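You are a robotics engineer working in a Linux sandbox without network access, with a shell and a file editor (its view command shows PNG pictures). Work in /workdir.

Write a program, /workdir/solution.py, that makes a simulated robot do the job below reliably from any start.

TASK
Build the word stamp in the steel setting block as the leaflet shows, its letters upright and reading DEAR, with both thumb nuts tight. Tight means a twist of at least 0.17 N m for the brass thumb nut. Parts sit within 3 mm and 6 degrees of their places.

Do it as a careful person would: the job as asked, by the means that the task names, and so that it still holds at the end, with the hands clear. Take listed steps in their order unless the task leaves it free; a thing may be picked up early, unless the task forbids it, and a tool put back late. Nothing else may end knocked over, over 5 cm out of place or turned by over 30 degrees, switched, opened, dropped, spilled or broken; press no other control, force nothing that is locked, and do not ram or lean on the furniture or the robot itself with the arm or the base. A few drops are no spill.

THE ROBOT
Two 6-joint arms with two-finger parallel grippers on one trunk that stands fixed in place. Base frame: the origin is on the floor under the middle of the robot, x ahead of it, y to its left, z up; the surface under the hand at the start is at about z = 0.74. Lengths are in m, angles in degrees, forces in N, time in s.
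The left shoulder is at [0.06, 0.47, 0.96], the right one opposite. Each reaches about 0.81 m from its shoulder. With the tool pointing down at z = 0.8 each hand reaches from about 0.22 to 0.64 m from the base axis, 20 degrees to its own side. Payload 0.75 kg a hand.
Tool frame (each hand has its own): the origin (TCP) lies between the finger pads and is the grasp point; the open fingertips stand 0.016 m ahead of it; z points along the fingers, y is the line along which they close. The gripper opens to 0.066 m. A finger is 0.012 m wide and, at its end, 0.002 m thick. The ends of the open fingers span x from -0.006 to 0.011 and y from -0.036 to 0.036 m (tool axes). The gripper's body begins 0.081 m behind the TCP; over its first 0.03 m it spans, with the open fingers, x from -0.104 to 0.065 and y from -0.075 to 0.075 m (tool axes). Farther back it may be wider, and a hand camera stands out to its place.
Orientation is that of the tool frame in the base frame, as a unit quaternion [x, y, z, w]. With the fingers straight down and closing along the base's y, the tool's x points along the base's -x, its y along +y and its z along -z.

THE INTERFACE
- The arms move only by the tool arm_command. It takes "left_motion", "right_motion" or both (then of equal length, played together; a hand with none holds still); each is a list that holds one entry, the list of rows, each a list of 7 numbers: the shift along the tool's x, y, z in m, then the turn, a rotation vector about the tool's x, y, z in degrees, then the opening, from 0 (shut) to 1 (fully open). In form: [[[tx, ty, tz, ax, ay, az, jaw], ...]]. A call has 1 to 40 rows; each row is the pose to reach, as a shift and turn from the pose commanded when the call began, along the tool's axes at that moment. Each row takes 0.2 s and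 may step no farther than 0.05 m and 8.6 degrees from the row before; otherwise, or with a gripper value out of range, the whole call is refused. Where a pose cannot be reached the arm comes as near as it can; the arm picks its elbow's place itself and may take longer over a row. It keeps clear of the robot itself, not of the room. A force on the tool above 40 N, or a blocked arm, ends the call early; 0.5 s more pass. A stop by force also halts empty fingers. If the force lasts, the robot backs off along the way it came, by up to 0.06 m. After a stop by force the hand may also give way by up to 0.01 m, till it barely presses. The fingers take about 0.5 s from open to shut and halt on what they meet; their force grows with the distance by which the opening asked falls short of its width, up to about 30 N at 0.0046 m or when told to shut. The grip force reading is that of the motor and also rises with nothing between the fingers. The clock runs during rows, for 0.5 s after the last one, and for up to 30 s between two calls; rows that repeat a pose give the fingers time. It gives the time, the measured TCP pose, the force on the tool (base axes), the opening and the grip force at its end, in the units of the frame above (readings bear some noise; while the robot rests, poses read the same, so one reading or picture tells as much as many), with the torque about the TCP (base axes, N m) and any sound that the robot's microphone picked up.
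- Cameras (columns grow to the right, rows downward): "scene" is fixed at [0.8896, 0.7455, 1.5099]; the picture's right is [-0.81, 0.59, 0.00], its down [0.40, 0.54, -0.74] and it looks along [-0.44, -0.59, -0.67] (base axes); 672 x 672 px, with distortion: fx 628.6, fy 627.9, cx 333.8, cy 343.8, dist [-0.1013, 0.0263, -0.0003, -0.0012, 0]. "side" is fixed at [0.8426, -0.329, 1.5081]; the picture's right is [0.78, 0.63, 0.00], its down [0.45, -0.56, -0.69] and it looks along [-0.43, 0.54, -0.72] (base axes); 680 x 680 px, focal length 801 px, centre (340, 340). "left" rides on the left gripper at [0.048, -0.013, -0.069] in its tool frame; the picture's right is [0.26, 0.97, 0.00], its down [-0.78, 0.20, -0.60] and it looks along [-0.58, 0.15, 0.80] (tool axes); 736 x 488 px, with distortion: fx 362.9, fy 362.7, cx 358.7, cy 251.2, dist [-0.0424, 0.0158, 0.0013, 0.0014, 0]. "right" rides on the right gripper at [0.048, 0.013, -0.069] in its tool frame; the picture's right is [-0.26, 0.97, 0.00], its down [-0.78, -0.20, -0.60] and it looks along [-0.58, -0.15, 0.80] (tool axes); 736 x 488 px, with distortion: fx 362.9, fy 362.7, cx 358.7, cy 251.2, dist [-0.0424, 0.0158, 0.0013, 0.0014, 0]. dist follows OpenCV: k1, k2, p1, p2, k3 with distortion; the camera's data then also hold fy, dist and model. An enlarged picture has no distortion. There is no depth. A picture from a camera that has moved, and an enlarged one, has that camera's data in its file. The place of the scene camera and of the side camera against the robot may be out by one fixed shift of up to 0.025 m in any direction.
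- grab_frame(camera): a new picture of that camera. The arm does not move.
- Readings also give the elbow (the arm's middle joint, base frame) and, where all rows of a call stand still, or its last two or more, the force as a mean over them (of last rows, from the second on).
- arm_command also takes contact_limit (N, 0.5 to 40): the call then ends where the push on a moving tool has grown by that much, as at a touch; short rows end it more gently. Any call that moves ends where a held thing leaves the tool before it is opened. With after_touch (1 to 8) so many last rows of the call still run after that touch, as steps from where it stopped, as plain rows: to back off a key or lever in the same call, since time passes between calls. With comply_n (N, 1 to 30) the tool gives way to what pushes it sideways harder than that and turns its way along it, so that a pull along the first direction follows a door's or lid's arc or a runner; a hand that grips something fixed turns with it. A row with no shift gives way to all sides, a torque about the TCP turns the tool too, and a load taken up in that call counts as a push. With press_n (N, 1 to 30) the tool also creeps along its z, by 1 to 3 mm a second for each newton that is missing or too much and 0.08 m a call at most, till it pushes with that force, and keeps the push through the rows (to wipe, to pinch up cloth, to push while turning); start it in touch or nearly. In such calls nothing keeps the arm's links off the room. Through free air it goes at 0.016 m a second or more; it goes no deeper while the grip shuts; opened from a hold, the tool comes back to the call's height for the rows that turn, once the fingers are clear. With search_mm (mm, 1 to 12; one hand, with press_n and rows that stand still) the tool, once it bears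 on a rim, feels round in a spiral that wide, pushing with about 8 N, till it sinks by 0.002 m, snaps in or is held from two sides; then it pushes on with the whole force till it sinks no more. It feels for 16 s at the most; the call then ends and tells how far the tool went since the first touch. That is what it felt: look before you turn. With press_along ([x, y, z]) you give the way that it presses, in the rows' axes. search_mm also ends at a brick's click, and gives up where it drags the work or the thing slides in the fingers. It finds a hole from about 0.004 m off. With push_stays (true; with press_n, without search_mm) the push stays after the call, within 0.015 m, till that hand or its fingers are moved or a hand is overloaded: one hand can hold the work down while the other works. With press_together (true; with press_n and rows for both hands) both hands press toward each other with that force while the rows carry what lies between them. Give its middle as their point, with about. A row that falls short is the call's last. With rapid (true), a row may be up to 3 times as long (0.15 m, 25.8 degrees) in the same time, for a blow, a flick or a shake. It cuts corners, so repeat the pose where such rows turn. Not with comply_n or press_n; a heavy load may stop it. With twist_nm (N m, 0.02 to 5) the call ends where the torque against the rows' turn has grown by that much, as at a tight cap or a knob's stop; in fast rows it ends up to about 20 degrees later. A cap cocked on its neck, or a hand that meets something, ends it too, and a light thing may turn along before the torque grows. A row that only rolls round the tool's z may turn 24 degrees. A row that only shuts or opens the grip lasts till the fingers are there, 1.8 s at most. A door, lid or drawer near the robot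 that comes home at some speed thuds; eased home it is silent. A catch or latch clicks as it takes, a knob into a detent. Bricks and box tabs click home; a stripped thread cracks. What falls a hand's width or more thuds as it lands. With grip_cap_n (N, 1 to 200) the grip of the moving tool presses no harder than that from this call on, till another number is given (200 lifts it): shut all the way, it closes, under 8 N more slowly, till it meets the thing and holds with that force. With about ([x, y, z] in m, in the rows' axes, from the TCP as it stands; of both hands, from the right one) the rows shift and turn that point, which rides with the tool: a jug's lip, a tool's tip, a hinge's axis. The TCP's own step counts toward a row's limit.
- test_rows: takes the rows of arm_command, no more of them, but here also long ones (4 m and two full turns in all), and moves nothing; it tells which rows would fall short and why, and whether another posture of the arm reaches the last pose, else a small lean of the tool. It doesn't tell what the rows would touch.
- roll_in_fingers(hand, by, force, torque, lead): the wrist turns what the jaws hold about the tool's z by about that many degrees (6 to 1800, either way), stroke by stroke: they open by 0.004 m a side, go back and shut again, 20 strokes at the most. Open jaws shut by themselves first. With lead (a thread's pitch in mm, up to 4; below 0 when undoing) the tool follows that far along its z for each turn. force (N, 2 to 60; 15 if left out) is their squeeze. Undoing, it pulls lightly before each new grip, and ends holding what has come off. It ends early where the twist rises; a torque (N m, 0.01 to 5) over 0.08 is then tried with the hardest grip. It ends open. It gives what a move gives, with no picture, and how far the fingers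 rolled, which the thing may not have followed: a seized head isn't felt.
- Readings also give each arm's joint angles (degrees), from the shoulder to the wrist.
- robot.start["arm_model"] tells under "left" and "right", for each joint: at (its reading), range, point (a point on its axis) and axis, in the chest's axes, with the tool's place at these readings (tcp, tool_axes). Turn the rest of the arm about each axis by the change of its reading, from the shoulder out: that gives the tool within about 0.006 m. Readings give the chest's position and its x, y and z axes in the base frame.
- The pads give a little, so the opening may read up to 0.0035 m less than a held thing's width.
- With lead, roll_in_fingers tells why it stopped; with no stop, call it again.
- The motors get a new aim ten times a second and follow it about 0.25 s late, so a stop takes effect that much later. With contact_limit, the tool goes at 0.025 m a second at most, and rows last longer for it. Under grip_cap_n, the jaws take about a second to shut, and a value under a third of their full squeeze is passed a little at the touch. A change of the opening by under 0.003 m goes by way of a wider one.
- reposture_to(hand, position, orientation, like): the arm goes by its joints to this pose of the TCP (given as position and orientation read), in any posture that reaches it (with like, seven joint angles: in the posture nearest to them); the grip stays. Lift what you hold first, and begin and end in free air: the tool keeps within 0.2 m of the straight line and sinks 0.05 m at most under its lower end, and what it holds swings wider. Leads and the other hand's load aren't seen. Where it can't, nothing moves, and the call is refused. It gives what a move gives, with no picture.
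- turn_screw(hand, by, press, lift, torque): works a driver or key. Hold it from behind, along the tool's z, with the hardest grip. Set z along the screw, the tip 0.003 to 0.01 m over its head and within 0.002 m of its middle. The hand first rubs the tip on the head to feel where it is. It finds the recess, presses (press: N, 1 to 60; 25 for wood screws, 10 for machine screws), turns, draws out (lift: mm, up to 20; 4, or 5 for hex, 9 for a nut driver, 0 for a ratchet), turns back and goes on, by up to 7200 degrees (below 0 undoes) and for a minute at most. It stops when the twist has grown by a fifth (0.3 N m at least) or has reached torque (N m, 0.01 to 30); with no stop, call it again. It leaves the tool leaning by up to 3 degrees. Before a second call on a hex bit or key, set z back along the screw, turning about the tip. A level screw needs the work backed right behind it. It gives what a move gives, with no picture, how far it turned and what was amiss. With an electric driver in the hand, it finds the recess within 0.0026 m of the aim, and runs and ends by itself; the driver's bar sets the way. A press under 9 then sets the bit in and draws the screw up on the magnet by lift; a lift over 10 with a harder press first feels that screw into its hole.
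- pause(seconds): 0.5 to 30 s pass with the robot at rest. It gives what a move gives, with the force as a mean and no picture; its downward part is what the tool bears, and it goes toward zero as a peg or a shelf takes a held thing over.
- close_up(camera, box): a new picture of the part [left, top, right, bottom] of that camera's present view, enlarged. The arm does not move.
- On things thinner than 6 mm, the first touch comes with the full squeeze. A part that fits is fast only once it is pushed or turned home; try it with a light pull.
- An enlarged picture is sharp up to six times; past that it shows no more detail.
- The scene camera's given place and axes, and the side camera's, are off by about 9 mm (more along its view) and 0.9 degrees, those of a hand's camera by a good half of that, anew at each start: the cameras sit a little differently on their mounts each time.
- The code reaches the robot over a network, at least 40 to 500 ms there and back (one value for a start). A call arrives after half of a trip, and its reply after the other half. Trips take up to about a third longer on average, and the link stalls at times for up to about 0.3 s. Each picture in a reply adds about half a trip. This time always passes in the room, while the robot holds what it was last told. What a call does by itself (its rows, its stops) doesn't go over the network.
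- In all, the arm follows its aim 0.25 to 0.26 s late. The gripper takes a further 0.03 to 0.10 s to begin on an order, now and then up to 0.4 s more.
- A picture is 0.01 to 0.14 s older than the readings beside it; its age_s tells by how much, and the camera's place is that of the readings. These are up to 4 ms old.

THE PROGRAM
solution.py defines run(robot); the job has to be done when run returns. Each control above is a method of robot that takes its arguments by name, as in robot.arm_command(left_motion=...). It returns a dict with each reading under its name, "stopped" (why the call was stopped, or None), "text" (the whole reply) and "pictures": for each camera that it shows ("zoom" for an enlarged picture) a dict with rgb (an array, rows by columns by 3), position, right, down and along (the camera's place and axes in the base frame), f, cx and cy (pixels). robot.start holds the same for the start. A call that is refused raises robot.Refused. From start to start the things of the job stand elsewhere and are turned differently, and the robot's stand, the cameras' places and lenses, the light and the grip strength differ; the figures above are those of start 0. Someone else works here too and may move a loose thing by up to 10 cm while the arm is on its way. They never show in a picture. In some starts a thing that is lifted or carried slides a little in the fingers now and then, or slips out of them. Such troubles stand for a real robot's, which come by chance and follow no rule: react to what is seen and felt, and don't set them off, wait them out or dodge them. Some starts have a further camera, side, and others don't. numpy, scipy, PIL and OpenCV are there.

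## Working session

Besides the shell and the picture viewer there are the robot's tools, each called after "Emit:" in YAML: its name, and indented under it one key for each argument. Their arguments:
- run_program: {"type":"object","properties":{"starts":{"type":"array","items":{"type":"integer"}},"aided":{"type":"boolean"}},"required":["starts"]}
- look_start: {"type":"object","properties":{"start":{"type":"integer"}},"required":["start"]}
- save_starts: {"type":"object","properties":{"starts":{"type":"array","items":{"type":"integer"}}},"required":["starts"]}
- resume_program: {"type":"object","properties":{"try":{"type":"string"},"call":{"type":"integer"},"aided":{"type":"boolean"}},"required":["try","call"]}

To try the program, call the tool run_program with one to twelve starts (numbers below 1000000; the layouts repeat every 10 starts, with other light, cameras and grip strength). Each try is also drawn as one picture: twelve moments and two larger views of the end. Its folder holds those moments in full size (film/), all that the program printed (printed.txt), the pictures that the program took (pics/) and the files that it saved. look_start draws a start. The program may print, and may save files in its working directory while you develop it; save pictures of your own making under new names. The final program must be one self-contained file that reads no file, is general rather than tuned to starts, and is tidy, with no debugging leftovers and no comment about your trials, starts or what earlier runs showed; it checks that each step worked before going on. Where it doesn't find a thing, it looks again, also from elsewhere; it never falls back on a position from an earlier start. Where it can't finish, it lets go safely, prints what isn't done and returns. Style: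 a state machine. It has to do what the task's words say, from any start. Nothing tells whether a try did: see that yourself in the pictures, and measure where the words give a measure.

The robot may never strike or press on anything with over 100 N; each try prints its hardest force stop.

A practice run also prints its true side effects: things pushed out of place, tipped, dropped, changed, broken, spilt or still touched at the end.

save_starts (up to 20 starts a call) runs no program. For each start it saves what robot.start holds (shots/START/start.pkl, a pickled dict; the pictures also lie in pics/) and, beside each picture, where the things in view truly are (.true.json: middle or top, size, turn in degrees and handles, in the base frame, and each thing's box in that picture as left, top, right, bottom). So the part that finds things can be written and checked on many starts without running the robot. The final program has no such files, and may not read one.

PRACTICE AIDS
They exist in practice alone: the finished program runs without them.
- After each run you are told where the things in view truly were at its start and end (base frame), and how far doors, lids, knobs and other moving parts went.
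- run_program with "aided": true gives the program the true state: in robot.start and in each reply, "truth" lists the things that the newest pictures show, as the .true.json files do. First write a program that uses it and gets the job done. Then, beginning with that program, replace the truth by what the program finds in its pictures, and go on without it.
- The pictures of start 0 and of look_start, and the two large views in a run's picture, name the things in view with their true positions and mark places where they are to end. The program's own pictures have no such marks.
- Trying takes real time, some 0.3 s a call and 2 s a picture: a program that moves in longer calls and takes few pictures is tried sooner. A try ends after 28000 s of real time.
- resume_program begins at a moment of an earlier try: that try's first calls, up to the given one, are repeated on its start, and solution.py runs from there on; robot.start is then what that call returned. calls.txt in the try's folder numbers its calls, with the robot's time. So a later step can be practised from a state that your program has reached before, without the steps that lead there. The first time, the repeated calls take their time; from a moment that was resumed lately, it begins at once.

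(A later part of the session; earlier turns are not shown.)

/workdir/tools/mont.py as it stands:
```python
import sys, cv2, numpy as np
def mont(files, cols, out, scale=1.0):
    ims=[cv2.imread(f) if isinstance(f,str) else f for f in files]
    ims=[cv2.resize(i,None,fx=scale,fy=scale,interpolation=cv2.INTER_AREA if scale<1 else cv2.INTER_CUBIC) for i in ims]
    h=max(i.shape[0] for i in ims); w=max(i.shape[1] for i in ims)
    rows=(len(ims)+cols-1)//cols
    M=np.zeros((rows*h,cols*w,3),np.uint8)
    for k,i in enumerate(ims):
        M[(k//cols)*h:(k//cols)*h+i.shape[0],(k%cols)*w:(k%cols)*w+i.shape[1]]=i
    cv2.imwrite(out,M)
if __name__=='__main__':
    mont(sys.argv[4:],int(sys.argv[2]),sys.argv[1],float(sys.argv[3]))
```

```bash
cd /workdir && cat src/f_eyes.py src/g_arm.py src/h_plan.py
```

```text
# ---------------------------------------------------------------- looking

ZONE = (0.22, 0.6), (-0.3, 0.42)
CELL = 2 * MM


class Eyes:
    """Reads the hand cameras' pictures into the belief."""

    def __init__(self, parts, mounts):
        self.parts = parts
        self.belief = Belief(parts)
        for side, mount in mounts.items():
            self.belief.support[side, 'mount'], self.belief.base[side, 'mount'] = side, mount
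        self.picture = self.side = self.camera = self.fingers = None
        xs, ys = np.meshgrid(*(np.arange(low, high, CELL) for low, high in ZONE))
        self.cells = np.dstack([xs, ys, np.full(xs.shape, TABLE_Z)])
        self.bare = np.zeros(self.cells.shape[:2], bool)

    def show(self, side, picture, q, opening):
        """Makes this picture, taken at joint readings q, the one that is looked at."""
        self.picture, self.side, self.camera = picture, side, (side, 'mount')
        self.fingers = fingers_shape(opening)
        self.belief.arm_at(side, q)

    def screens(self, belief, but=None):
        """What may hide edges in the picture: the fingers and the known parts."""
        back = inv(belief.place(self.camera))
        bodies = [(self.fingers.solids, back @ belief.place(self.side), 0.8 * MM)]
        return bodies + [(part.look.shape.solids, back @ belief.place(part), 0.5 * MM)
                         for part in self.parts if part is not but and belief.knows(part)]

    def gauge_fingers(self):
        """Finds the empty fingers in the picture, which tells how the camera sits on the hand."""
        place, cov = self.belief.expect(self.camera, self.side)
        cov = cov + spread(0.3, 0.1)
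        sight = Sight(self.picture, self.fingers, place, cov, hunt(self.picture, self.fingers, place, cov, []), [])
        if sight.score < 0.5:
            return False
        self.belief.learn(self.camera, self.side, sight, 0.05)
        return True

    def sight(self, belief, part, slack, pinned=False, least=0.3):
        """The part as seen near where the belief has it, give or take slack; None if it isn't there."""
        place, cov = belief.expect(self.camera, part)
        cov = cov + slack + spread(0.2, 0.2)
        cloud = cov
        if pinned:
            ray = unit(inv(place)[:3, 3])
            pin = np.diag([0, 0, 0, 0, 0, np.radians(part.look.yaw_step) ** -2])
            pin[:3, :3] = (np.eye(3) - np.outer(ray, ray)) / (1.2 * part.look.grain * MM) ** 2
            cloud = np.linalg.inv(np.linalg.inv(cov) + pin)
        shape, others = part.look.shape, self.screens(belief, part)
        sight = Sight(self.picture, shape, place, cov, hunt(self.picture, shape, place, cloud, others), others)
        sight.painted = sight.score > 0 and (least < 0.1 or self.painted(part.look, sight.place, others))
        self.last = sight
        return sight if sight.painted and sight.score > part.look.surest and sight.share > least else None

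    def painted(self, look, place, others):
        spots = apply(place, look.spots)
        pixels = self.picture.pixels(spots)
        which = self.picture.inside(pixels) & unhidden(spots, others + [(look.shape.solids, place, -0.3 * MM)])
        return which.mean() > 0.15 and look.paint(self.picture.sample(pixels[which][None])[0], which)

    def agrees(self, part, sight):
        """Takes in a sight if it suits the belief; tells whether it did."""
        trial = self.belief.copy()
        self.surprise = trial.learn(self.camera, part, sight, part.look.size)
        if self.surprise < 20:
            self.belief = trial
        return self.surprise < 20

    def confirm(self, part, least=0.3):
        """Whether the part shows where it is believed to be, which sharpens the belief."""
        sight = self.sight(self.belief, part, spread(0, 0), least=least)
        return bool(sight) and self.agrees(part, sight)

    def track(self, part, slack, least=0.3):
        """Updates a part that may have moved by about slack; tells whether it was seen."""
        sight = self.sight(self.belief, part, slack, least=least)
        if sight and not self.agrees(part, sight):
            self.belief.loosen(part, slack)
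            self.belief.learn(self.camera, part, sight, part.look.size)
        return bool(sight)

    def doubt(self, part, side, tool):
        """How roughly (m) one picture from this tool pose would place a part that stands level."""
        back = inv(tool @ self.belief.between(side, (side, 'mount'))[0])
        bodies = [(self.fingers.solids, back @ tool, 2 * MM)]
        for other in self.parts:
            if other is not part and self.belief.knows(other):
                held = self.belief.support[other] == side
                place = tool @ self.belief.between(side, other)[0] if held else self.belief.place(other)
                bodies.append((other.look.shape.solids, back @ place, 2 * MM))
        place = back @ self.belief.place(part)
        edges = Edges(self.picture, part.look.shape, place, bodies, 1)
        if edges.count < 8:
            return np.inf
        rates = edges.rates(place)[0][:, [0, 1, 5]] / (1, 1, 0.06)
        return np.sqrt(np.trace(np.linalg.inv(rates.T @ rates + np.eye(3))))

    def find(self, part, bounds, tries=3):
        """Seeks a part on the table within bounds (x and y ranges); tells whether it was seen."""
        camera, table = self.belief.place(self.camera), self.belief.place(TABLE)
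        best = None
        for guess in scan(self.picture, part.look, inv(camera) @ table, bounds, self.screens(self.belief, part), tries):
            trial = self.belief.copy()
            trial.seat(part, TABLE, inv(table) @ camera @ guess, ON_TABLE)
            if self.taken(trial, part):
                continue
            sight = self.sight(trial, part, spread(0, 0), pinned=True)
            if sight and sight.score > 0.62 and (best is None or sight.score * sight.share ** 0.5 > best[0]):
                best = sight.score * sight.share ** 0.5, trial, sight
        if best is None:
            return False
        _, trial, sight = best
        self.last = sight
        if self.belief.support.get(part) == TABLE:
            sight = self.same_way(part, sight, trial)
            if self.agrees(part, sight):
                return True
        trial.learn(self.camera, part, sight, part.look.size)
        self.belief = trial
        return True

    def taken(self, trial, part):
        """Whether another part is known to stand where the trial has this one."""
        core = apply(trial.place(part), (0, 0, 7 * MM))
        return any(solid.distance(apply(inv(trial.place(other)), core)) < 4 * MM
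                   for other in self.parts if other is not part and trial.knows(other) for solid in other.bulk)

    def same_way(self, part, sight, trial):
        """Of the turns at which a part looks the same, takes the one nearest to its believed turn."""
        turned = yaw_of(inv(sight.place) @ self.belief.between(self.camera, part)[0])
        flip = turn('z', turned - wrap(turned, part.look.period))
        trial.base[part] = trial.base[part] @ flip
        carry = adjoint(flip)
        sight.place, sight.info, sight.pull = sight.place @ flip, carry.T @ sight.info @ carry, carry.T @ sight.pull
        return sight

    def map_table(self):
        """Notes which of the table's cells in view are bare: of even colour, or taken only by the job's parts."""
        points = apply(inv(self.belief.place(self.camera)), self.cells)
        pixels, ranges = self.picture.pixels(points), np.linalg.norm(points, axis=2)
        seen = self.picture.inside(pixels, 6) & (points[..., 2] > 0.5 * ranges)
        fingers, *parts = [(solids, place, 5 * MM) for solids, place, _ in self.screens(self.belief, self.parts[-1])]
        seen[seen] = unhidden(points[seen], [fingers])
        if seen.any():
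            blur = 0.6 * CELL * self.picture.f[0] / np.median(ranges[seen])
            flat = self.picture.sample(pixels, cv2.GaussianBlur(self.picture.rgb, (0, 0), blur))
            light, dark = cv2.dilate(flat, None), cv2.erode(flat, None)
            even = (light - dark).max(axis=2) < 0.18 * (25 + light.max(axis=2))
            self.bare[seen] = even[seen] | ~unhidden(points[seen], parts)


# ---------------------------------------------------------------- moving

SAG = np.array([0.0, -1.13, -0.38, 0.0, 0.0, 0.0])
PLAY = np.array([0.12, 0.72, 0.33, 0.09, 0.1, 0.22])
FULL_OPENING = 0.066


class Trouble(Exception):
    """A step didn't work as it should."""


def line(sign, start, end, step=0.02):
    """Joint angles along the straight way from start to end, with the wrist kept within its range."""
    a, b = tool_at(sign, start)[:3, 3], tool_at(sign, end)[:3, 3]
    count = int(max(np.linalg.norm(b - a) / step, np.abs(end - start).max() / (step * 400))) + 1
    shares = np.arange(1, count) / count
    return [joints_for(sign, pose(tool_at(sign, start + s * (end - start))[:3, :3], a + s * (b - a)))
            for s in shares] + [end]


class Arm:
    """One arm, led joint by joint so that its sag and the play of its friction are made up for."""

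    def __init__(self, robot, side):
        self.robot, self.side, self.sign = robot, side, SIDES[side]
        self.way, self.jaw = np.zeros(6), FULL_OPENING
        self.read(robot.start)
        self.lost_aim()
        self.mount = inv(self.tool) @ Picture(robot.start['pictures'][side]).given

    def read(self, reply):
        side = self.side
        self.reply = reply
        self.tool = pose(Rotation.from_quat(reply[side + '_orientation']).as_matrix(), reply[side + '_position'])
        self.q = joints_for(self.sign, self.tool)
        self.opening = reply[side + '_gripper_width']
        self.push = reply.get(side + '_mean force', reply[side + '_ft_force'])[2]

    def call(self, control, **arguments):
        try:
            self.read(getattr(self.robot, control)(**arguments))
        except self.robot.Refused as refusal:
            raise Trouble(f'{control} was refused: {refusal}')
        return self.reply

    def rows(self, steps, **options):
        """Plays rows given as poses from the present aim; tells why they were stopped, if they were."""
        jaw = float(np.clip(self.jaw / FULL_OPENING, 0, 1))
        rows = [[*step[:3].tolist(), *np.degrees(step[3:]).tolist(), jaw] for step in steps]
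        return self.call('arm_command', **{self.side + '_motion': [rows]}, **options)['stopped']

    def anchor(self, q):
        """Goes to joint angles q through free air, after which the aim is known exactly."""
        tool = tool_at(self.sign, q + SAG)
        self.call('reposture_to', hand=self.side, position=tool[:3, 3].tolist(),
                  orientation=Rotation.from_matrix(tool[:3, :3]).as_quat().tolist(),
                  like=np.insert(q, 2, 0.0).tolist())
        self.aim, self.sag, self.anchored = q + SAG, SAG.copy(), True
        self.way = np.sign(self.aim - self.sag - self.q)

    def lost_aim(self):
        """After the robot has moved its aim by itself, it lies about where the arm rests."""
        self.aim, self.sag, self.anchored = self.q + SAG + self.way * PLAY, SAG.copy(), False

    def visit(self, aims):
        """Plays one row for each of these nearby aims; tells why it was stopped, if it was."""
        back = inv(tool_at(self.sign, self.aim))
        before, stopped = self.q, self.rows([step_of(back @ tool_at(self.sign, aim)) for aim in aims])
        self.aim = aims[-1]
        self.way = np.where(np.abs(self.q - before) > 0.15, np.sign(self.q - before), self.way)
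        if stopped:
            self.lost_aim()
        return stopped

    def trim(self, change):
        """Turns the wrist's three joints a little. They stick in small moves, so they are shaken loose first."""
        wanted, aim = self.q[3:] + change, self.aim.copy()
        moved = np.abs(change) > (0.07, 0.07, 0.25)
        aim[3:] = np.where(moved, wanted, self.q[3:]) + self.sag[3:]
        shaken = aim - np.r_[0, 0, 0, 1.0 * moved]
        stopped = self.visit([shaken, shaken, aim, aim])
        self.sag[3:] += 0.5 * moved * np.clip(wanted - self.q[3:], -0.5, 0.5)
        return stopped

    def sink(self, drop, straight):
        """Lowers the aim by the shoulder alone, or straight down with the wrist's help."""
        rates, change = jacobian(self.sign, self.q), np.zeros(6)
        joints, axes = ([1, 3, 4], [0, 1, 2]) if straight else ([1], [2])
        change[joints] = np.degrees(np.linalg.solve(rates[axes][:, joints], -drop * UP[axes]))
        return self.visit([self.aim + change * share for share in (0.5, 1, 1, 1)])

    def seek(self, down):
        """Presses along down (tool axes) and feels round for the hole that the held part is to sink into."""
        self.rows([np.zeros(6)] * 5, press_n=6, search_mm=3, press_along=down.tolist())
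        self.lost_aim()

    def follow(self, path, rest=2, **options):
        """Leads the arm along a path of joint readings; tells why it was stopped, if it was."""
        aims, turning_point = [self.aim], self.q.copy()
        led = np.zeros(6, bool)
        for q in path:
            moved = np.abs(q - turning_point) > 0.03
            self.way = np.where(moved, np.sign(q - turning_point), self.way)
            turning_point = np.where(moved, q, turning_point)
            led |= moved
            aims += line(self.sign, aims[-1], np.where(led, q + self.sag + self.way * PLAY, self.aim), 0.04)
        aims = [self.aim] + self.paced(aims) + [aims[-1]] * rest
        while len(aims) > 1:
            back = inv(tool_at(self.sign, aims[0]))
            steps = [step_of(back @ tool_at(self.sign, aim)) for aim in aims[1:41]]
            count = next((i for i, step in enumerate(steps) if np.linalg.norm(step[3:]) > 2.8), len(steps))
            stopped = self.rows(steps[:count], **options)
            aims = aims[count:]
            self.aim = aims[0]
            if stopped:
                self.lost_aim()
                return stopped
        self.sag += 0.7 * led * np.clip(self.aim - self.q - self.sag - self.way * PLAY, -1, 1)
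        return None

    def paced(self, aims):
        """The aims as rows of an even pace that starts and ends gently."""
        tools = [tool_at(self.sign, aim) for aim in aims]
        steps = [step_of(inv(a) @ b) for a, b in zip(tools, tools[1:])]
        costs = [max(np.linalg.norm(s[:3]) / 0.035, np.degrees(np.linalg.norm(s[3:])) / 7.5) + 1e-6 for s in steps]
        marks = np.r_[0, np.cumsum(costs)]
        times = np.linspace(0, 1, int(1.3 * marks[-1] + 1.5 * np.sqrt(marks[-1])) + 2)[1:]
        along = marks[-1] * (0.5 * times + 0.5 * times ** 2 * (3 - 2 * times))
        return list(np.array([np.interp(along, marks, joint) for joint in np.array(aims).T]).T)

    def grip(self, opening, **options):
        self.jaw = opening
        self.rows([np.zeros(6)] * 3, **options)

    def picture(self, box=None):
        if box is None:
            picture = Picture(self.robot.grab_frame(camera=self.side)['pictures'][self.side])
        else:
            picture = Picture(self.robot.close_up(camera=self.side, box=box)['pictures']['zoom'])
        self.tool = picture.given @ inv(self.mount)
        self.q = joints_for(self.sign, self.tool)
        return picture


# ---------------------------------------------------------------- planning

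REACH, EASY_REACH = 0.598, 0.585
CLUTTER_Z = TABLE_Z + 0.04
FAR_X, FAR_Z = 0.585, 0.935
PICK_GAP, LEAVE_GAP = 6 * MM, 3 * MM
RELAY_COST = 1.5


def skin(solid, spacing):
    """Points all over the surface of a convex body."""
    points = []
    for a, b, c in solid.points[ConvexHull(solid.points).simplices]:
        count = int(np.linalg.norm([b - a, c - b, a - c], axis=1).max() / spacing) + 1
        points += [a + ((b - a) * i + (c - a) * j) / count for i in range(count + 1) for j in range(count + 1 - i)]
    points = np.array(points)
    return np.vstack([solid.points, points[np.unique(np.round(points / spacing), axis=0, return_index=True)[1]]])


FINGERS = np.vstack([skin(solid, spacing * MM) for solid, spacing in zip(fingers_shape(MM).solids, (5, 9, 5, 9))])
BULK = np.vstack([skin(solid, 16 * MM) for solid in (
    box(-34, 28, -75, 75, -111, -81), box(-27, 29, -55, 55, -81, -62), box(-115, -34, -28, 28, -150, -90),
    box(28, 72, -40, 40, -111, -58), drum(0, (-240, 40), (-111, 40)))])


class Move:
    """One pick and place: a part, the hand and its hold, and the place on a support where it is to go."""

    def __init__(self, part, side, hold, support, place):
        self.part, self.side, self.hold, self.support, self.place = part, side, hold, support, place


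class Room:
    """Tells where a hand may be, among the known things other than the ones left out."""

    def __init__(self, belief, parts, but=()):
        self.belief, self.bodies = belief, []
        for part in parts:
            if part not in but and belief.knows(part):
                back = inv(belief.place(part))
                self.bodies += [(solid, back, part.berth) for solid in part.bulk]

    def gap(self, points):
        """How far the points keep from the things; more than 0.03 m counts as far."""
        least, middle = 1.0, points.mean(axis=0)
        radius = np.linalg.norm(points - middle, axis=1).max() + 0.03
        for solid, back, berth in self.bodies:
            if solid.distance(apply(back, middle)) < radius:
                local = apply(back, points)
                near = np.all((local > solid.low - 0.03) & (local < solid.high + 0.03), axis=1)
                if near.any():
                    least = min(least, solid.distance(local[near]).min() - berth)
        return least

    def arm_cost(self, side, tool):
        """How awkward this tool pose is for the arm and the body of the hand; inf where it can't be."""
        sign = SIDES[side]
        far = np.linalg.norm(apply(tool, (0, 0, -HAND)) - apply(self.belief.stand(side), shoulder_of(sign)))
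        bulk = apply(tool, BULK)
        if far > REACH or bulk[:, 2].min() < CLUTTER_Z - 0.012:
            return np.inf
        q = self.belief.readings_for(side, tool)
        if np.any(q < LIMITS[:, 0] + 6) or np.any(q > LIMITS[:, 1] - 6) or q[4] < 15:
            return np.inf
        _, elbow, wrist, _ = links(sign, q)
        gap = min(self.gap(bulk), self.gap(np.linspace(elbow[:3, 3], wrist[:3, 3], 12) - 0.04 * UP))
        if gap < 4 * MM:
            return np.inf
        beyond = max(0.0, bulk[bulk[:, 2] < FAR_Z, 0].max(initial=0) - FAR_X)
        return (100 * max(0.0, far - EASY_REACH) + 80 * max(0.0, 0.016 - gap) + (150 * beyond) ** 2
                + angle_between(tool[:3, 2], -UP) ** 2 / 800)

    def finger_gap(self, tool, opening):
        points = FINGERS.copy()
        points[:, 1] += np.sign(points[:, 1]) * opening / 2
        return self.gap(apply(tool, points))

    def cost(self, side, at, hold, gap):
        """How awkward it is to have a hold on a part at this pose, with the fingers gap away from it."""
        tool = at @ hold.tool
        cost = self.arm_cost(side, tool)
        if cost == np.inf:
            return cost
        free = self.finger_gap(shift(z=2.5 * MM) @ tool, min(hold.width + 2 * gap, FULL_OPENING))
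        return np.inf if free < 0 else cost + 200 * max(0.0, 3 * MM - free)

    def passes(self, side, path, opening, load):
        """Whether the hand and its load (points in the tool frame) get along a path of joint readings."""
        for q in path:
            tool = self.belief.tool(side, q)
            bulk = apply(tool, BULK)
            if self.gap(bulk) < 4 * MM or self.finger_gap(tool, opening) < 8 * MM:
                return False
            if np.any((bulk[:, 0] > FAR_X + 0.015) & (bulk[:, 2] < FAR_Z)):
                return False
            if len(load) and self.gap(apply(tool, load)) < 8 * MM:
                return False
        return True


def cheapest(options):
    """Of options (cost, ...) the possible ones, the cheapest first."""
    return sorted((option for option in options if option[0] < np.inf), key=lambda option: option[0])


def cheapest_at(room, options, at, gap):
    """The cheapest of options (cost, side, hold) once the part stands at this pose."""
    best = np.inf, None, None
    for cost, side, hold in options[:40]:
        if cost < best[0]:
            best = min(best, (cost + room.cost(side, at, hold, gap), side, hold), key=lambda option: option[0])
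    return best


def plan_move(room, part, support, seats, spots):
    """The next move that brings a part to one of its seats on support, or to a spot from where it can go on."""
    start, under = room.belief.place(part), room.belief.place(support)
    ways = list(itertools.product(SIDES, part.holds))
    picks = cheapest((hold.cost + room.cost(side, start, hold, PICK_GAP), side, hold) for side, hold in ways)
    ends = {(side, hold): min(((room.cost(side, under @ seat, hold, LEAVE_GAP), seat) for seat in seats),
                              key=lambda option: option[0]) for side, hold in ways if hold.final}
    best, move = np.inf, None
    for cost, side, hold in picks:
        if hold.final and cost + ends[side, hold][0] < best:
            best, move = cost + ends[side, hold][0], Move(part, side, hold, support, ends[side, hold][1])
    lasts = cheapest((hold.cost + cost, side, hold) for (side, hold), (cost, _) in ends.items())
    if not picks or not lasts:
        return None
    for spot in spots:
        if RELAY_COST + picks[0][0] + lasts[0][0] > best - 0.05:
            break
        cost, side, hold = cheapest_at(room, picks, spot, LEAVE_GAP)
        if RELAY_COST + cost + lasts[0][0] < best:
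            cost += RELAY_COST + cheapest_at(room, lasts, spot, PICK_GAP)[0]
            if cost < best:
                best, move = cost, Move(part, side, hold, TABLE, inv(room.belief.place(TABLE)) @ spot)
    return move


def free_spots(eyes, room, part):
    """Poses on the bare table, in reach of both hands where possible, at which the part has room."""
    space = cv2.distanceTransform(np.pad(eyes.bare, 1).astype(np.uint8), cv2.DIST_L2, 5)[1:-1, 1:-1] * CELL
    length, width = np.ptp(part.look.corners[:, :2], axis=0)
    spine = np.linspace(-1, 1, 7)[:, None] * (max(length - width, 0) / 2, 0, 0)
    xs, ys = np.meshgrid(np.arange(0.28, 0.5, 0.02), np.arange(-0.12, 0.3, 0.02))
    places = sorted(zip(xs.ravel(), ys.ravel()), key=lambda at: np.hypot(at[0] - 0.33, at[1]))
    table, taken = room.belief.place(TABLE)[2, 3], []
    for x, y in places:
        if len(taken) >= 12 or any(np.hypot(x - a, y - b) < 0.03 for a, b in taken):
            continue
        for yaw in np.arange(0, max(part.look.period, 90), 30):
            spot = shift(x, y, table) @ turn('z', yaw)
            columns, rows = np.rint((apply(spot, spine)[:, :2] - eyes.cells[0, 0, :2]) / CELL).astype(int).T
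            if (space[rows.clip(0, len(space) - 1), columns.clip(0, space.shape[1] - 1)].min() > width / 2 + 0.012
                    and room.gap(apply(spot, np.vstack([part.look.corners, spine]))) > 0.015):
                taken += [(x, y)] * ((x, y) not in taken)
                yield spot
```

```bash
cd /workdir && cat src/i_skills.py src/j_job.py
```

```text
# ---------------------------------------------------------------- skills

PARKING = {'left': hanging((0.27, 0.36, 1.1), -15), 'right': hanging((0.28, -0.34, 1.07), 15)}
HUBS = {'left': (0.35, 0.08), 'right': (0.35, -0.1)}
TOUCH = 7.0
STANDING = spread((6, 6, 0.1), (0.1, 0.1, 5))
IN_FINGERS, IN_SEAT = spread(2, 5), spread(1.5, 3)


def raised(place, height):
    return shift(z=height) @ place


class Hands:
    """What the arms do with the parts, guided by the hand cameras."""

    def __init__(self, robot, parts):
        self.parts, self.arms = parts, {side: Arm(robot, side) for side in SIDES}
        self.eyes = Eyes(parts, {side: arm.mount for side, arm in self.arms.items()})
        self.gauged, self.parked = set(), set()

    @property
    def belief(self):
        for side, arm in self.arms.items():
            if self.eyes.belief.joints.get(side) is not arm.q:
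                self.eyes.belief.arm_at(side, arm.q)
        return self.eyes.belief

    def held(self, side):
        return next((part for part in self.parts if self.belief.support.get(part) == side), None)

    def room(self, but=()):
        return Room(self.belief, self.parts, list(but) + [self.held(side) for side in SIDES])

    # ---- going about

    def path(self, side, tools, start=None):
        path = [self.arms[side].q if start is None else start]
        for tool in tools:
            path += line(SIDES[side], path[-1], self.belief.readings_for(side, tool))
        return path[1:]

    @staticmethod
    def check(side, stopped):
        if stopped:
            raise Trouble(f'the {side} arm was stopped: {stopped}')

    def follow(self, side, path):
        self.check(side, self.arms[side].follow(path))

    def go(self, side, *tools):
        self.follow(side, self.path(side, tools))

    def travel(self, side, goal):
        """Takes the hand up, over and down to goal, as low as the things on the way allow."""
        for other in SIDES:
            if other != side:
                self.park(other)
        self.parked.discard(side)
        self.follow(side, self.route(side, goal))

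    def route(self, side, goal):
        arm, room, part, start = self.arms[side], self.room(), self.held(side), self.belief.place(side)
        load = apply(self.belief.between(side, part)[0], part.look.corners) if part else np.zeros((0, 3))
        lowest = np.vstack([load, (0, 0, FINGERTIP * MM)])
        floor = CLUTTER_Z + max(-(lowest @ tool[2, :3]).min() for tool in (start, goal))
        for height in floor + np.array([0, 0.025, 0.05, 0.09, 0.15, 0.27]):
            up, over = (raised(tool, max(0.0, height - tool[2, 3])) for tool in (start, goal))
            hub = [pose(tool[:3, :3], (*HUBS[side], tool[2, 3])) for tool in (up, over)]
            for stops in ([over], hub + [over]):
                rise = self.path(side, [up])
                across = self.path(side, stops, rise[-1])
                if room.passes(side, across, max(arm.opening, arm.jaw), load):
                    return rise + across + self.path(side, [goal], across[-1])
        raise Trouble(f'there is no free way for the {side} hand')

    def park(self, side):
        if side not in self.parked:
            self.follow(side, self.route(side, PARKING[side]))
            self.parked.add(side)

    def rise(self):
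        """Takes both hands straight up, over everything, and then to their parking places."""
        for side, arm in self.arms.items():
            arm.jaw = FULL_OPENING
            arm.anchor(joints_for(arm.sign, raised(arm.tool, max(0.0, 1.07 - arm.tool[2, 3]))))
        for side in sorted(SIDES, key=lambda side: -abs(self.arms[side].tool[1, 3])):
            self.arms[side].anchor(joints_for(SIDES[side], PARKING[side]))
            self.parked.add(side)

    # ---- looking

    def look(self, side, box=None):
        arm = self.arms[side]
        picture = arm.picture(box)
        self.eyes.show(side, picture, arm.q, arm.opening)
        if box is None and not self.held(side) and side not in self.gauged and self.eyes.gauge_fingers():
            self.gauged.add(side)

    def track(self, part, least=0.3):
        """Updates a part from the last picture, seeking it farther off if it stood on the table."""
        support = self.belief.support.get(part)
        if support != TABLE:
            return self.eyes.track(part, IN_FINGERS if support in SIDES else IN_SEAT, least)
        x, y = self.belief.place(part)[:2, 3]
        return (self.eyes.track(part, STANDING, least)
                or self.eyes.find(part, ((x - 0.12, x + 0.12), (y - 0.12, y + 0.12))))

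    def confirm_all(self, but=()):
        """Sharpens the belief on all the resting parts that show where they should."""
        for part in self.parts[:-1]:
            if part not in but and self.belief.knows(part) and self.belief.support[part] not in SIDES:
                self.eyes.confirm(part)

    # ---- fine moves

    def offset(self, key, goal):
        """The shift and turn, in base axes, that take a hand or what it holds to goal."""
        now = self.belief.place(key)
        twist = rotvec(goal @ inv(now))
        if key not in SIDES and key.look.period == 1:
            twist = rotvec(swing(now[:3, 2], goal[:3, 2]))
        return goal[:3, 3] - now[:3, 3], twist

    def tool_for(self, side, key, goal):
        """The tool pose that brings key, the hand or what it holds, to goal."""
        point, twist = self.belief.place(key)[:3, 3], self.offset(key, goal)[1]
        return pose(rotation(twist), goal[:3, 3]) @ shift(*-point) @ self.belief.place(side)

    def centre(self, side, key, goal, tolerance):
        """Trims the wrist till key will pass through goal when the shoulder alone lowers the arm."""
        arm = self.arms[side]
        for _ in range(4):
            way, twist = self.offset(key, goal)
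            rates = jacobian(arm.sign, arm.q)
            rates[:3] += np.cross(rates[3:].T, self.belief.between(side, key)[0][:3, 3] @ arm.tool[:3, :3].T).T
            change = np.linalg.solve(rates[[0, 1, 2, 5]][:, [1, 3, 4, 5]], np.r_[way, twist[2]])[1:]
            self.miss = rates[:2, 3:] @ change
            if np.linalg.norm(self.miss) < tolerance and abs(np.degrees(change[2])) < 0.45 or way[2] > -2 * MM:
                return
            self.check(side, arm.trim(np.clip(np.degrees(change), -4, 4)))

    def lower(self, side, key, goal, straight_from, beyond=0.0):
        """Lowers key to goal, or beyond it, till it meets something; tells how far over goal it ends."""
        for _ in range(30):
            height = -self.offset(key, goal)[0][2]
            if height + beyond < 0.8 * MM or self.arms[side].push > TOUCH:
                break
            straight = height < straight_from
            self.check(side, self.arms[side].sink(min(height + beyond, (3.0 if straight else 1.8) * MM), straight))
        return height

    # ---- pick and place

    def sight_for_pick(self, move):
        """Looks at the part to be picked; tells whether it still is about where the move was planned for."""
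        before = self.belief.place(move.part)
        self.look(move.side)
        self.confirm_all(but=[move.part])
        if not self.track(move.part):
            self.belief.forget(move.part)
            raise Trouble(f'the {move.part} is not where it was')
        self.eyes.map_table()
        moved = step_of(inv(before) @ self.belief.place(move.part))
        return np.linalg.norm(moved[:3]) < 0.012 and np.degrees(np.linalg.norm(moved[3:])) < 12

    def grasp(self, move):
        """Closes the hand on the part where it stands; False if it has moved so that a new plan is needed."""
        part, side, hold, arm = move.part, move.side, move.hold, self.arms[move.side]
        arm.jaw = FULL_OPENING
        self.travel(side, raised(self.belief.place(part) @ hold.tool, 0.06))
        if not self.sight_for_pick(move):
            return False
        arm.jaw = min(hold.width + 2 * PICK_GAP, FULL_OPENING)
        self.go(side, *(raised(self.belief.place(part) @ hold.tool, height) for height in (0.045, 0.02)))
        if not self.sight_for_pick(move):
            return False
        goal = self.belief.place(part) @ hold.tool
        self.go(side, raised(goal, 0.006))
        self.centre(side, side, goal, 0.9 * MM)
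        if self.lower(side, side, goal, 0) > 4 * MM:
            raise Trouble(f'the fingers met something on their way down to the {part}')
        arm.grip(0)
        if not -4.5 * MM < arm.opening - hold.width < 2 * MM:
            raise Trouble(f'the fingers closed to {arm.opening / MM:.1f} mm on the {part}')
        slid = step_of(self.belief.between(side, part)[0] @ hold.tool) * (1, 0, 1, 0, 1, 0)
        place = pose_of(slid) @ inv(hold.tool)
        carry = adjoint(inv(place))
        self.belief.seat(part, side, place, carry @ spread((0.8, 0.4, 0.8), (1, 1, 0.8)) @ carry.T)
        return True

    def check_held(self, move):
        if self.arms[move.side].opening < move.hold.width - 6 * MM:
            raise Trouble(f'the {move.part} has left the fingers')

    def over_goal(self, move, height):
        """The tool pose at which the held part is this high over its goal."""
        return self.tool_for(move.side, move.part, raised(self.goal(move), height))

    def goal(self, move):
        return self.belief.place(move.support) @ move.place

    def release(self, move, cov):
        """Opens the fingers, leaves the part on its support and lifts the hand clear of it."""
        side, arm = move.side, self.arms[move.side]
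        place = self.belief.between(move.support, move.part)[0]
        level = pose(turn('z', yaw_of(place))[:3, :3], (*place[:2, 3], move.place[2, 3]))
        arm.grip(min(move.hold.width + 2 * LEAVE_GAP, FULL_OPENING))
        self.belief.seat(move.part, move.support, level, cov)
        self.go(side, raised(self.belief.place(side), 0.05))
        arm.grip(FULL_OPENING)
        if not arm.anchored:
            arm.anchor(arm.q)

    def set_down(self, move):
        self.travel(move.side, self.over_goal(move, 0.025))
        self.check_held(move)
        self.look(move.side)
        self.confirm_all()
        self.track(move.part)
        self.go(move.side, self.over_goal(move, 0.004))
        self.lower(move.side, move.part, self.goal(move), np.inf, beyond=4 * MM)
        self.release(move, spread((2, 2, 0.1), (0.1, 0.1, 3)))

    def stack(self, part):
        """The part and all that it rests on, from the table up."""
        return [] if part == TABLE or part in SIDES else self.stack(self.belief.support[part]) + [part]

    def vantage(self, move):
        """A tool pose near the goal from which the held part hides least of what it goes into."""
        over, room, arm = self.over_goal(move, move.part.mouth + 0.027), self.room(), self.arms[move.side]
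        load = apply(self.belief.between(move.side, move.part)[0], move.part.look.corners)
        options = [(0.5, over)]
        for x, y in itertools.product((0, -0.03, 0.03, 0.06), (0, -0.03, 0.03, -0.055, 0.055)):
            way = over[:3, :2] @ (x, y)
            tool = shift(*way[:2]) @ over
            if room.arm_cost(move.side, tool) < 3 and (x == y == 0 or room.passes(
                    move.side, [self.belief.readings_for(move.side, tool)], arm.opening, load)):
                options.append((self.eyes.doubt(move.support, move.side, tool) + 0.002 * np.hypot(x, y), tool))
        return cheapest(options)[0][1]

    def sight_seat(self, move):
        """Looks at the held part and at what it goes into; tells whether that showed."""
        self.check_held(move)
        self.look(move.side)
        self.track(move.part)
        stack = self.stack(move.support)
        self.confirm_all(but=stack)
        return any([self.track(part, least=0.15) for part in stack])

    def insert(self, move, depth):
        """Lowers the held part into its seat; tells whether it got to within depth of it."""
        part, side = move.part, move.side
        self.go(side, self.over_goal(move, part.mouth + 0.024), self.over_goal(move, part.mouth + 0.009))
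        self.check_held(move)
        self.look(side)
        self.track(part)
        for other in self.parts:
            if other is not part and self.belief.knows(other) and move.support in self.stack(other):
                self.eyes.confirm(other, least=0.04)
        goal = self.goal(move)
        self.centre(side, part, raised(goal, part.mouth), 0.7 * MM)
        height = self.lower(side, part, goal, part.mouth - 2 * MM, beyond=3 * MM)
        for _ in range(2):
            if height > depth:
                self.arms[side].seek(-self.belief.place(side)[2, :3])
                height = -self.offset(part, goal)[0][2]
        return height < depth

    def sight_seated(self, move):
        self.look(move.side)
        for part in self.stack(move.part):
            self.track(part)


# ---------------------------------------------------------------- the job

VIEWS = [('left', (0.28, 0.19, 1.04), -15), ('left', (0.27, 0.05, 1.02), -15), ('left', (0.29, -0.05, 0.98), -15),
         ('left', (0.36, 0.1, 1.0), 60), ('right', (0.27, -0.08, 1.0), 15), ('right', (0.36, -0.03, 0.98), -50)]
STUD_REACH = 0.586
SEATED = spread((0.8, 0.8, 0.7), (1.5, 1.5, 2))


class State(enum.Enum):
    SURVEY, CHOOSE, PICK, DRAW, SET_DOWN, INSERT, SCREW, VERIFY, RECOVER, RETREAT, END = range(11)


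class Job:
    def __init__(self, robot):
        self.parts = make_parts()
        self.block, self.frame, self.handle, *self.letters, first, second, self.leaflet = self.parts
        self.nuts = [first, second]
        self.hands = Hands(robot, self.parts)
        self.eyes = self.hands.eyes
        self.steps = [self.frame] + self.letters + [self.handle] + self.nuts
        self.done, self.move, self.troubles = [], None, 0

    @property
    def belief(self):
        return self.hands.belief

    def run(self):
        self.hands.rise()
        state = State.SURVEY
        while state is not State.END:
            try:
                state = getattr(self, state.name.lower())()
            except Trouble as trouble:
                print(f'{state.name.lower()}: {trouble}')
                self.troubles += 1
                state = State.END

    def missing(self):
        return [part for part in [self.leaflet] + self.parts[:-1] if not self.belief.knows(part)]

    def survey(self):
        for count, (side, at, yaw) in enumerate(VIEWS):
            if count > 1 and not self.missing():
                return State.CHOOSE
            self.hands.travel(side, hanging(at, yaw))
            self.hands.look(side)
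            self.hands.confirm_all()
            for part in self.missing():
                if part is self.leaflet:
                    self.eyes.find(part, ((0.25, 0.55), (0.3, 0.8)), 8)
                else:
                    self.eyes.find(part, ZONE)
            self.eyes.map_table()
        if self.missing():
            raise Trouble(f'not found: {self.missing()}')
        return State.CHOOSE

    def seats(self, part):
        """What a part goes on, and its places there."""
        if part is self.frame:
            return self.block, [shift(z=POCKET_FLOOR * MM) @ turn('z', yaw) for yaw in (0, 180)]
        if part is self.handle:
            return self.frame, [shift(z=PLATE_SEAT * MM) @ turn('z', yaw) for yaw in (0, 180)]
        if part in self.letters:
            reading = turn('z', 180 * (self.belief.place(self.frame)[1, 0] > 0))
            return self.frame, [reading @ shift((self.letters.index(part) - 1.5) * PITCH * MM, 0, LETTER_SEAT * MM)]
        taken = [np.sign(self.belief.between(self.frame, nut)[0][0, 3]) for nut in self.nuts if nut in self.done]
        return self.frame, [shift(end * STUD_X * MM, 0, NUT_SEAT * MM) @ turn('z', yaw)
                            for end in (-1, 1) if end not in taken for yaw in range(0, 360, 45)]

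    def choose(self):
        part = next((part for part in self.steps if part not in self.done), None)
        if part is None:
            return State.RETREAT
        room = self.hands.room([part])
        self.move = plan_move(room, part, *self.seats(part), free_spots(self.eyes, room, part))
        if self.move is None:
            raise Trouble(f'there is no way to move the {part}')
        return State.PICK

    def pick(self):
        if not self.hands.grasp(self.move):
            return State.CHOOSE
        return State.SET_DOWN if self.move.support == TABLE else State.INSERT

    def set_down(self):
        self.hands.set_down(self.move)
        return State.CHOOSE

    def insert(self):
        move, hands = self.move, self.hands
        hands.travel(move.side, hands.vantage(move))
        if not hands.sight_seat(move):
            raise Trouble(f'the {move.support} is not where it was')
        hands.travel(move.side, hands.over_goal(move, move.part.mouth + 0.025))
        for _ in range(4):
            if hands.insert(move, 9 * MM if move.part in self.nuts else 3 * MM):
                break
        else:
            raise Trouble(f'the {move.part} does not go in')
        if move.part in self.nuts:
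            return State.SCREW
        hands.release(move, SEATED)
        return State.VERIFY

    def screw(self):
        move, arm = self.move, self.hands.arms[self.move.side]
        for _ in range(3):
            reply = arm.call('roll_in_fingers', hand=move.side, by=1800, force=15, torque=0.25, lead=1.0)
            self.hands.offset(move.part, self.hands.goal(move))
            if 'twist' in reply['text']:
                break
        arm.lost_aim()
        self.hands.release(move, SEATED)
        return State.VERIFY

    def verify(self):
        move = self.move
        self.hands.sight_seated(move)
        self.done.append(move.part)
        return State.CHOOSE

    def retreat(self):
        for side in SIDES:
            self.hands.park(side)
        return State.END


def run(robot):
    Job(robot).run()
```

```bash
cd /workdir && cat tools/devlog.py tools/dev.py tools/brief.py tools/build.py exp/x_ins.py; ls runs
```

```text
# ---- dev logging (appended at build time only)
import sys,pickle,time,traceback,os
np.set_printoptions(precision=2,suppress=True,linewidth=200)
_LOG=open('log.txt','w'); _N=[0]; _J=[None]
def log(*a): print(*a,file=_LOG,flush=True)
def S6(T): return step_of(T)*[1e3,1e3,1e3,57.296,57.296,57.296]
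def draw(pic,items,others=(),img=None):
    im=np.ascontiguousarray(pic.rgb[:,:,::-1].astype(np.uint8)) if img is None else img
    for shape,place in items:
        e=Edges(pic,shape,place,others,3,piece_px=9)
        if not e.count: continue
        g,w=e.match(np.zeros(e.count),1.0)
        for p,ww in zip(e.origin,w):
            cv2.circle(im,tuple(int(round(v*16)) for v in p),14,(0,255,0) if ww>0.15 else (255,0,255),-1,cv2.LINE_AA,4)
    return im
def overlay(eyes):
    B=eyes.belief; im=draw(eyes.picture,[(eyes.fingers,B.between(eyes.camera,eyes.side)[0])])
    for p in eyes.parts:
        if B.knows(p): im=draw(eyes.picture,[(p.look.shape,B.between(eyes.camera,p)[0])],eyes.screens(B,p),im)
    return im
_pend=[None]
def _flush():
    if _pend[0]:
        eyes,name=_pend[0]; _pend[0]=None
        im=overlay(eyes); cv2.putText(im,name,(5,20),0,.6,(0,255,255),2); cv2.imwrite(name+'.jpg',im)
def _wrap(cls,name,after=None,before=None):
    f=getattr(cls,name)
    def g(self,*a,**k):
        if before: before(self,*a,**k)
        r=f(self,*a,**k)
        if after: after(self,r,*a,**k)
        return r
    setattr(cls,name,g)
def _call(self,r,control,**k):
    _N[0]+=1
    if control not in('grab_frame','close_up'):
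        log('   #%d t%.0f %s %s xyz'%(_N[0],r['clock'],self.side[0],control[:4]),self.tool[:3,3]*1e3,'F',np.array(r.get(self.side+'_mean force',r[self.side+'_ft_force'])),'w %.1f'%(self.opening*1e3),'g %.0f'%r[self.side+'_gripper_force'],r['stopped'] or '', *[l for l in r['text'].split('\n') if 'sound' in l or 'heard' in l])
    if control=='roll_in_fingers': log(r['text'])
_wrap(Arm,'call',_call,lambda s,c,**k:_flush())
_wrap(Arm,'picture',lambda s,r,*a:_N.__setitem__(0,_N[0]+1),lambda s,*a:_flush())
def _look(self,r,side,box=None):
    _pend[0]=(self.eyes,'v%03d'%_N[0]); log('  look v%03d'%_N[0],side,box or '')
    B=self.eyes.belief; P=self.parts; ix=lambda k:P.index(k) if k in P else k
    pickle.dump(dict(x=B.x,cov=B.cov,support={ix(k):ix(v) for k,v in B.support.items()},base={ix(k):v for k,v in B.base.items()},joints=B.joints,side=side,opening=self.arms[side].opening,bare=np.packbits(self.eyes.bare),truth=self.arms[side].reply.get('truth')),open('v%03d.pkl'%_N[0],'wb'))
_wrap(Hands,'look',_look)
def _rel(self,part):
    B=self.belief
    if not B.knows(part): return ''
    return '%s %s'%(B.support[part],S6(B.between(B.support[part],part)[0]))
_sight=Eyes.sight
def _s(self,belief,part,slack,pinned=False,least=.3):
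    r=_sight(self,belief,part,slack,pinned,least); s=self.last
    if not pinned and s.count and (slack.any() or (not r and s.share>least)): log('     sight',part,'ok' if r else 'NO','%.2f/%.2f'%(s.score,s.share),'paint' if s.painted else 'nopaint','moved',S6(inv(belief.between(self.camera,part)[0])@s.place))
    return r
Eyes.sight=_s
_wrap(Eyes,'track',lambda s,r,p,*a,**k:r and log('      ->',p,'on',_rel(s,p),'chi %.0f'%s.surprise))
_wrap(Eyes,'agrees',lambda s,r,p,*a:r or log('      surprise',p,'%.0f'%s.surprise))
_wrap(Hands,'centre',lambda s,r,*a:log('      centred',s.miss*1e3))
_wrap(Arm,'trim',None,lambda s,c:log('      trim',c))
_wrap(Eyes,'find',lambda s,r,p,*a,**k:log('     find',p,r,*(['%.2f/%.2f'%(s.last.score,s.last.share),_rel(s,p)] if r else [])))
_wrap(Eyes,'gauge_fingers',lambda s,r:log('     gauge',r))
_OFF=['']
_wrap(Hands,'offset',lambda s,r,key,goal:log('      off',key,r[0]*1e3,np.degrees(r[1])) if sys._getframe(2).f_code.co_name in('lower','centre','insert','screw') else None)
def _mv(m): return 'None' if m is None else '%s %s hold %s -> %s %s'%(m.part,m.side,np.r_[m.hold.tool[:3,3]*1e3,yaw_of(m.hold.tool@turn('y',180)),angle_between(m.hold.tool[:3,2],-UP)],m.support,S6(m.place))
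def _dump(job,state):
    B=job.eyes.belief; P=job.parts; ix=lambda k:P.index(k) if k in P else k; m=job.move
    plain=lambda o:{k:v for k,v in vars(o).items() if isinstance(v,(int,float,str,set,np.ndarray,np.floating))}
    pickle.dump(dict(x=B.x,cov=B.cov,support={ix(k):ix(v) for k,v in B.support.items()},base={ix(k):v for k,v in B.base.items()},joints=B.joints,bare=np.packbits(job.eyes.bare),
        arms={s:plain(a) for s,a in job.hands.arms.items()},hands=plain(job.hands),done=[ix(p) for p in job.done],state=state,
        move=m and (ix(m.part),m.side,m.part.holds.index(m.hold) if m.hold in m.part.holds else m.hold.__dict__,ix(m.support),m.place)),open('s%03d_%s.pkl'%(_N[0],state),'wb'))
class _Start:
    """robot whose start holds what a fresh Arm needs"""
    def __init__(s,robot,run):
        import json
        s._r=robot; s.start=dict(robot.start); s.start['pictures']={}
        for side in SIDES:
            d=json.load(open(run+'/pics/000_%s.json'%side)) if os.path.exists(run+'/pics/000_%s.json'%side) else json.load(open('/workdir/start0/pics/000_%s.json'%side)); d['rgb']=np.zeros((8,8,3)); s.start['pictures'][side]=d
    def __getattr__(s,k): return getattr(s._r,k)
def load_job(robot,run,name):
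    run='/workdir/runs/'+run; d=pickle.load(open(run+'/'+name+'.pkl','rb')); job=Job(_Start(robot,run)); P=job.parts; ix=lambda k:P[k] if isinstance(k,int) else k
    B=job.eyes.belief; B.x,B.cov,B.joints=d['x'],d['cov'],d['joints']; _N[0]=int(name[1:4])
    B.support={ix(k):ix(v) for k,v in d['support'].items()}; B.base={ix(k):v for k,v in d['base'].items()}
    job.eyes.bare=np.unpackbits(d['bare'])[:job.eyes.bare.size].reshape(job.eyes.bare.shape)>0
    for s,a in job.hands.arms.items():
        a.mount=B.base[s,'mount']
        if 'arms' in d: vars(a).update({k:v for k,v in d['arms'][s].items() if k not in('q','tool')})
    if 'arms' in d:
        vars(job.hands).update(d['hands']); job.done=[P[i] for i in d['done']]; m=d['move']
        if m:
            if isinstance(m[2],int): h=P[m[0]].holds[m[2]]
            else: h=Hold((0,0,0),0,0,0,0); vars(h).update(m[2])
            job.move=Move(P[m[0]],m[1],h,ix(m[3]),m[4])
        job.hands.look(m[1] if m else 'left')
    return job,d
for _st in State:
    if hasattr(Job,_st.name.lower()):
        _wrap(Job,_st.name.lower(),(lambda s,r:log('  move',_mv(s.move))) if _st.name=='CHOOSE' else None,(lambda n:lambda s:(log('==',n,s.move.part if s.move else '','at',_N[0],'cpu %.0f'%time.process_time()),_dump(s,n)))(_st.name))
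_ti=Trouble.__init__
def _t(self,*a): log('!! TROUBLE',*a); _ti(self,*a)
Trouble.__init__=_t
_run=run
def run(robot):
    try: _run(robot)
    finally: _flush()
import sys,json,pickle,glob,time,os
sys.path.insert(0,'/workdir/tools')
from mont import mont
for f in sorted(glob.glob('/workdir/src/[a-z]_*.py')): exec(compile(open(f).read(),f,'exec'))
np.set_printoptions(precision=2,suppress=True,linewidth=170)
def loadpic(base):
    d=json.load(open(base+'.json')); d['rgb']=cv2.imread(base+'.png')[:,:,::-1]; return Picture(d)
def loadpk(f):
    d=pickle.load(open(f,'rb')); return Picture(d['pic']),d['r']
def truepose(x,y,yaw,z=0.74): return shift(x,y,z)@turn('z',yaw)
def draw(pic,items,scale=1,others=(),img=None):
    im=cv2.resize(pic.rgb[:,:,::-1].astype(np.uint8),None,fx=scale,fy=scale,interpolation=cv2.INTER_CUBIC) if img is None else img
    im=np.ascontiguousarray(im)
    for shape,place in items:
        e=Edges(pic,shape,place,others,3,piece_px=7)
        if not e.count: continue
        g,w=e.match(np.zeros(e.count),1.0)
        for p,ww in zip(e.origin,w):
            cv2.circle(im,tuple(int(round(v*16)) for v in (p+.5)*scale-.5),16,(0,255,0) if ww>0.15 else (255,0,255),-1,cv2.LINE_AA,4)
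    return im
def overlay(eyes,scale=1):
    B=eyes.belief; im=draw(eyes.picture,[(eyes.fingers,B.between(eyes.camera,eyes.side)[0])],scale)
    for p in eyes.parts:
        if B.knows(p): im=draw(eyes.picture,[(p.look.shape,B.between(eyes.camera,p)[0])],scale,eyes.screens(B,p),im)
    return im
def P6(v): return pose_of(np.r_[np.array(v[:3])*MM,np.radians(v[3:6])])
def S6(T): return step_of(T)*[1e3,1e3,1e3,57.296,57.296,57.296]
def toolof(r,side): return pose(Rotation.from_quat(r[side+'_orientation']).as_matrix(),r[side+'_position'])
NAMES={'steel setting block':0,'letter frame':1,'red stamp handle':2,'letter block':3,'brass thumb nut':7,'stamp leaflet':9}
def layout(s):
    """true poses of the parts of a layout, in make_parts order"""
    best={}
    for st in (s%10,s%10+10):
        for f in sorted(glob.glob(f'/workdir/shots/{st}/pics/*.true.json')):
            T=json.load(open(f))['things']
            for n,i in NAMES.items():
                L=[truepose(*t['centre'][:2],t['yaw']) for t in T if t['name']==n]
                if len(L)>len(best.get(i,[])): best[i]=L
    return [t for i in sorted(best) for t in best[i]]
def errors(eyes,truth):
    out=[]
    for i,p in enumerate(eyes.parts):
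        if not eyes.belief.knows(p): out.append('--'); continue
        if i>=len(truth): out.append('(%.3f,%.3f,%.0f)'%(*eyes.belief.place(p)[:2,3],yaw_of(eyes.belief.place(p)))); continue
        T=eyes.belief.place(p); c=[truth[7],truth[8]] if i in(7,8) else [truth[i]]
        t=min(c,key=lambda t:np.linalg.norm((t-T)[:3,3])); d=(T-t)[:3,3]*1e3
        out.append('%.1f,%.1f,%.0f'%(d[0],d[1],wrap(yaw_of(T)-yaw_of(t),p.look.period)))
    return ' | '.join(out)
PARTS=make_parts()
def restore(run,n):
    """Eyes as they were just after look n of a run (before tracking)"""
    d=pickle.load(open(f'{run}/v{n:03d}.pkl','rb')); ix=lambda k:PARTS[k] if isinstance(k,int) else k
    E=Eyes(PARTS,{}); B=E.belief; B.x,B.cov,B.joints=d['x'],d['cov'],d['joints']
    B.support={ix(k):ix(v) for k,v in d['support'].items()}; B.base={ix(k):v for k,v in d['base'].items()}
    f=sorted((x for x in glob.glob(f'{run}/pics/*.json') if '/000_' not in x and 'true' not in x),key=lambda x:int(os.path.basename(x).split('_')[0]))[looks(run).index(n)]
    E.show(d['side'],loadpic(f[:-5]),B.joints[d['side']],d['opening']); E.bare=np.unpackbits(d['bare'])[:E.bare.size].reshape(E.bare.shape)>0
    E.truth=d['truth']; return E
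def looks(run): return sorted(int(os.path.basename(f)[1:-4]) for f in glob.glob(run+'/v*.pkl'))
"""brief.py run [from] [to]: condensed log"""
import sys,re
L=open(sys.argv[1]+'/log.txt').read().split('\n'); a=int(sys.argv[2]) if len(sys.argv)>2 else 0; b=int(sys.argv[3]) if len(sys.argv)>3 else 10**9
n=0; last=''; out=[]
def sq(s): return re.sub(r'\s+',' ',s).replace('[ ','[').replace(' ]',']').strip()
for l in L:
    m=re.match(r'\s+#(\d+) t(\d+) (\w) (\w+) xyz (\[.*?\]) F (\[.*?\]) w (\S+) g (\S+) ?(.*)',l)
    if m: n=int(m[1])
    if not a<=n<=b: continue
    if m:
        F=[float(v) for v in m[6][1:-1].split()]
        out.append('#%s%s F%.0f w%s %s'%(m[1],m[3],F[2],m[7],m[9][:70]))
    elif ' off ' in l:
        v=[float(x) for x in re.findall(r'-?\d+\.\d*',l)]
        t=' (%.1f %.1f %.1f|%.1f)'%(v[0],v[1],v[2],v[5])
        if out and not out[-1].endswith(t): out[-1]+=t
    elif 'trim' in l: out[-1]+=' T'
    elif 'centred' in l: out[-1]+=' C'+sq(l)[7:]
    else: out.append('\n'+sq(l)+'\n' if l.startswith('==') or '!!' in l else '\n'+sq(l))
print(re.sub(r'\n\s*;?\s*\n','\n','; '.join(out)).replace('; \n','\n'))
"""build.py [last_letter] [extra files...] : concatenates src parts (up to last_letter) and extras into solution.py"""
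import sys,glob,os
last=sys.argv[1] if len(sys.argv)>1 else 'z'
text=''.join(open(f).read() for f in sorted(glob.glob('/workdir/src/[a-z]_*.py')) if os.path.basename(f)[0]<=last)
for f in sys.argv[2:]: text+='\n\n'+open(f).read()
compile(text,'solution.py','exec'); open('/workdir/solution.py','w').write(text); print(len(text.splitlines()),'lines')
def _run(robot):
    job=Job(robot); H=job.hands; H.rise(); job.survey(); job.choose(); job.pick(); move=job.move; part=move.part; arm=H.arms[move.side]
    def probe(tag):
        H.look(move.side); B=H.belief.copy(); pred=B.between(move.support,part)[0]; keep=H.eyes.belief
        H.eyes.belief=B; B.loosen((move.side,'wander'),spread(1,.3)); B.loosen(part,spread(1,2))
        ok=[bool(H.eyes.confirm(p,.04)) for p in (part,move.support)]
        got=H.eyes.belief.between(move.support,part)[0]
        log('PROBE',tag,ok,'pred',S6(inv(move.place)@pred),'seen',S6(inv(move.place)@got),'F',arm.push)
        _flush(); H.eyes.belief=keep
    sink=arm.sink
    def s(*a):
        r=sink(*a)
        if -H.offset(part,H.goal(move))[0][2]<.008: probe('sink')
        return r
    arm.sink=s; arm.seek=lambda d:None
    H.travel(move.side,H.vantage(move)); H.sight_seat(move); H.travel(move.side,H.over_goal(move,part.mouth+.025)); H.insert(move,.003)
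    H.release(move,SEATED); H.sight_seated(move)
002_start16
003_start1
004_start11
005_start11
005_start21
006_start6
007_start12
007_start2
007_start22
008_start12
009_start13
010_start20
010_start23
010_start24
010_start25
010_start27
010_start28
010_start29
011_start24
011_start29
012_start24
012_start29
013_start34
013_start39
014_start49
015_start49
016_start48
016_start49
016_start59
016_start69
017_start49
018_start34
018_start49
019_start49
020_start30
020_start39
021_start30
021_start39
022_start30
023_start30
024_start30
024_start39
025_start39
026_start39
027_start39
027_start45
```

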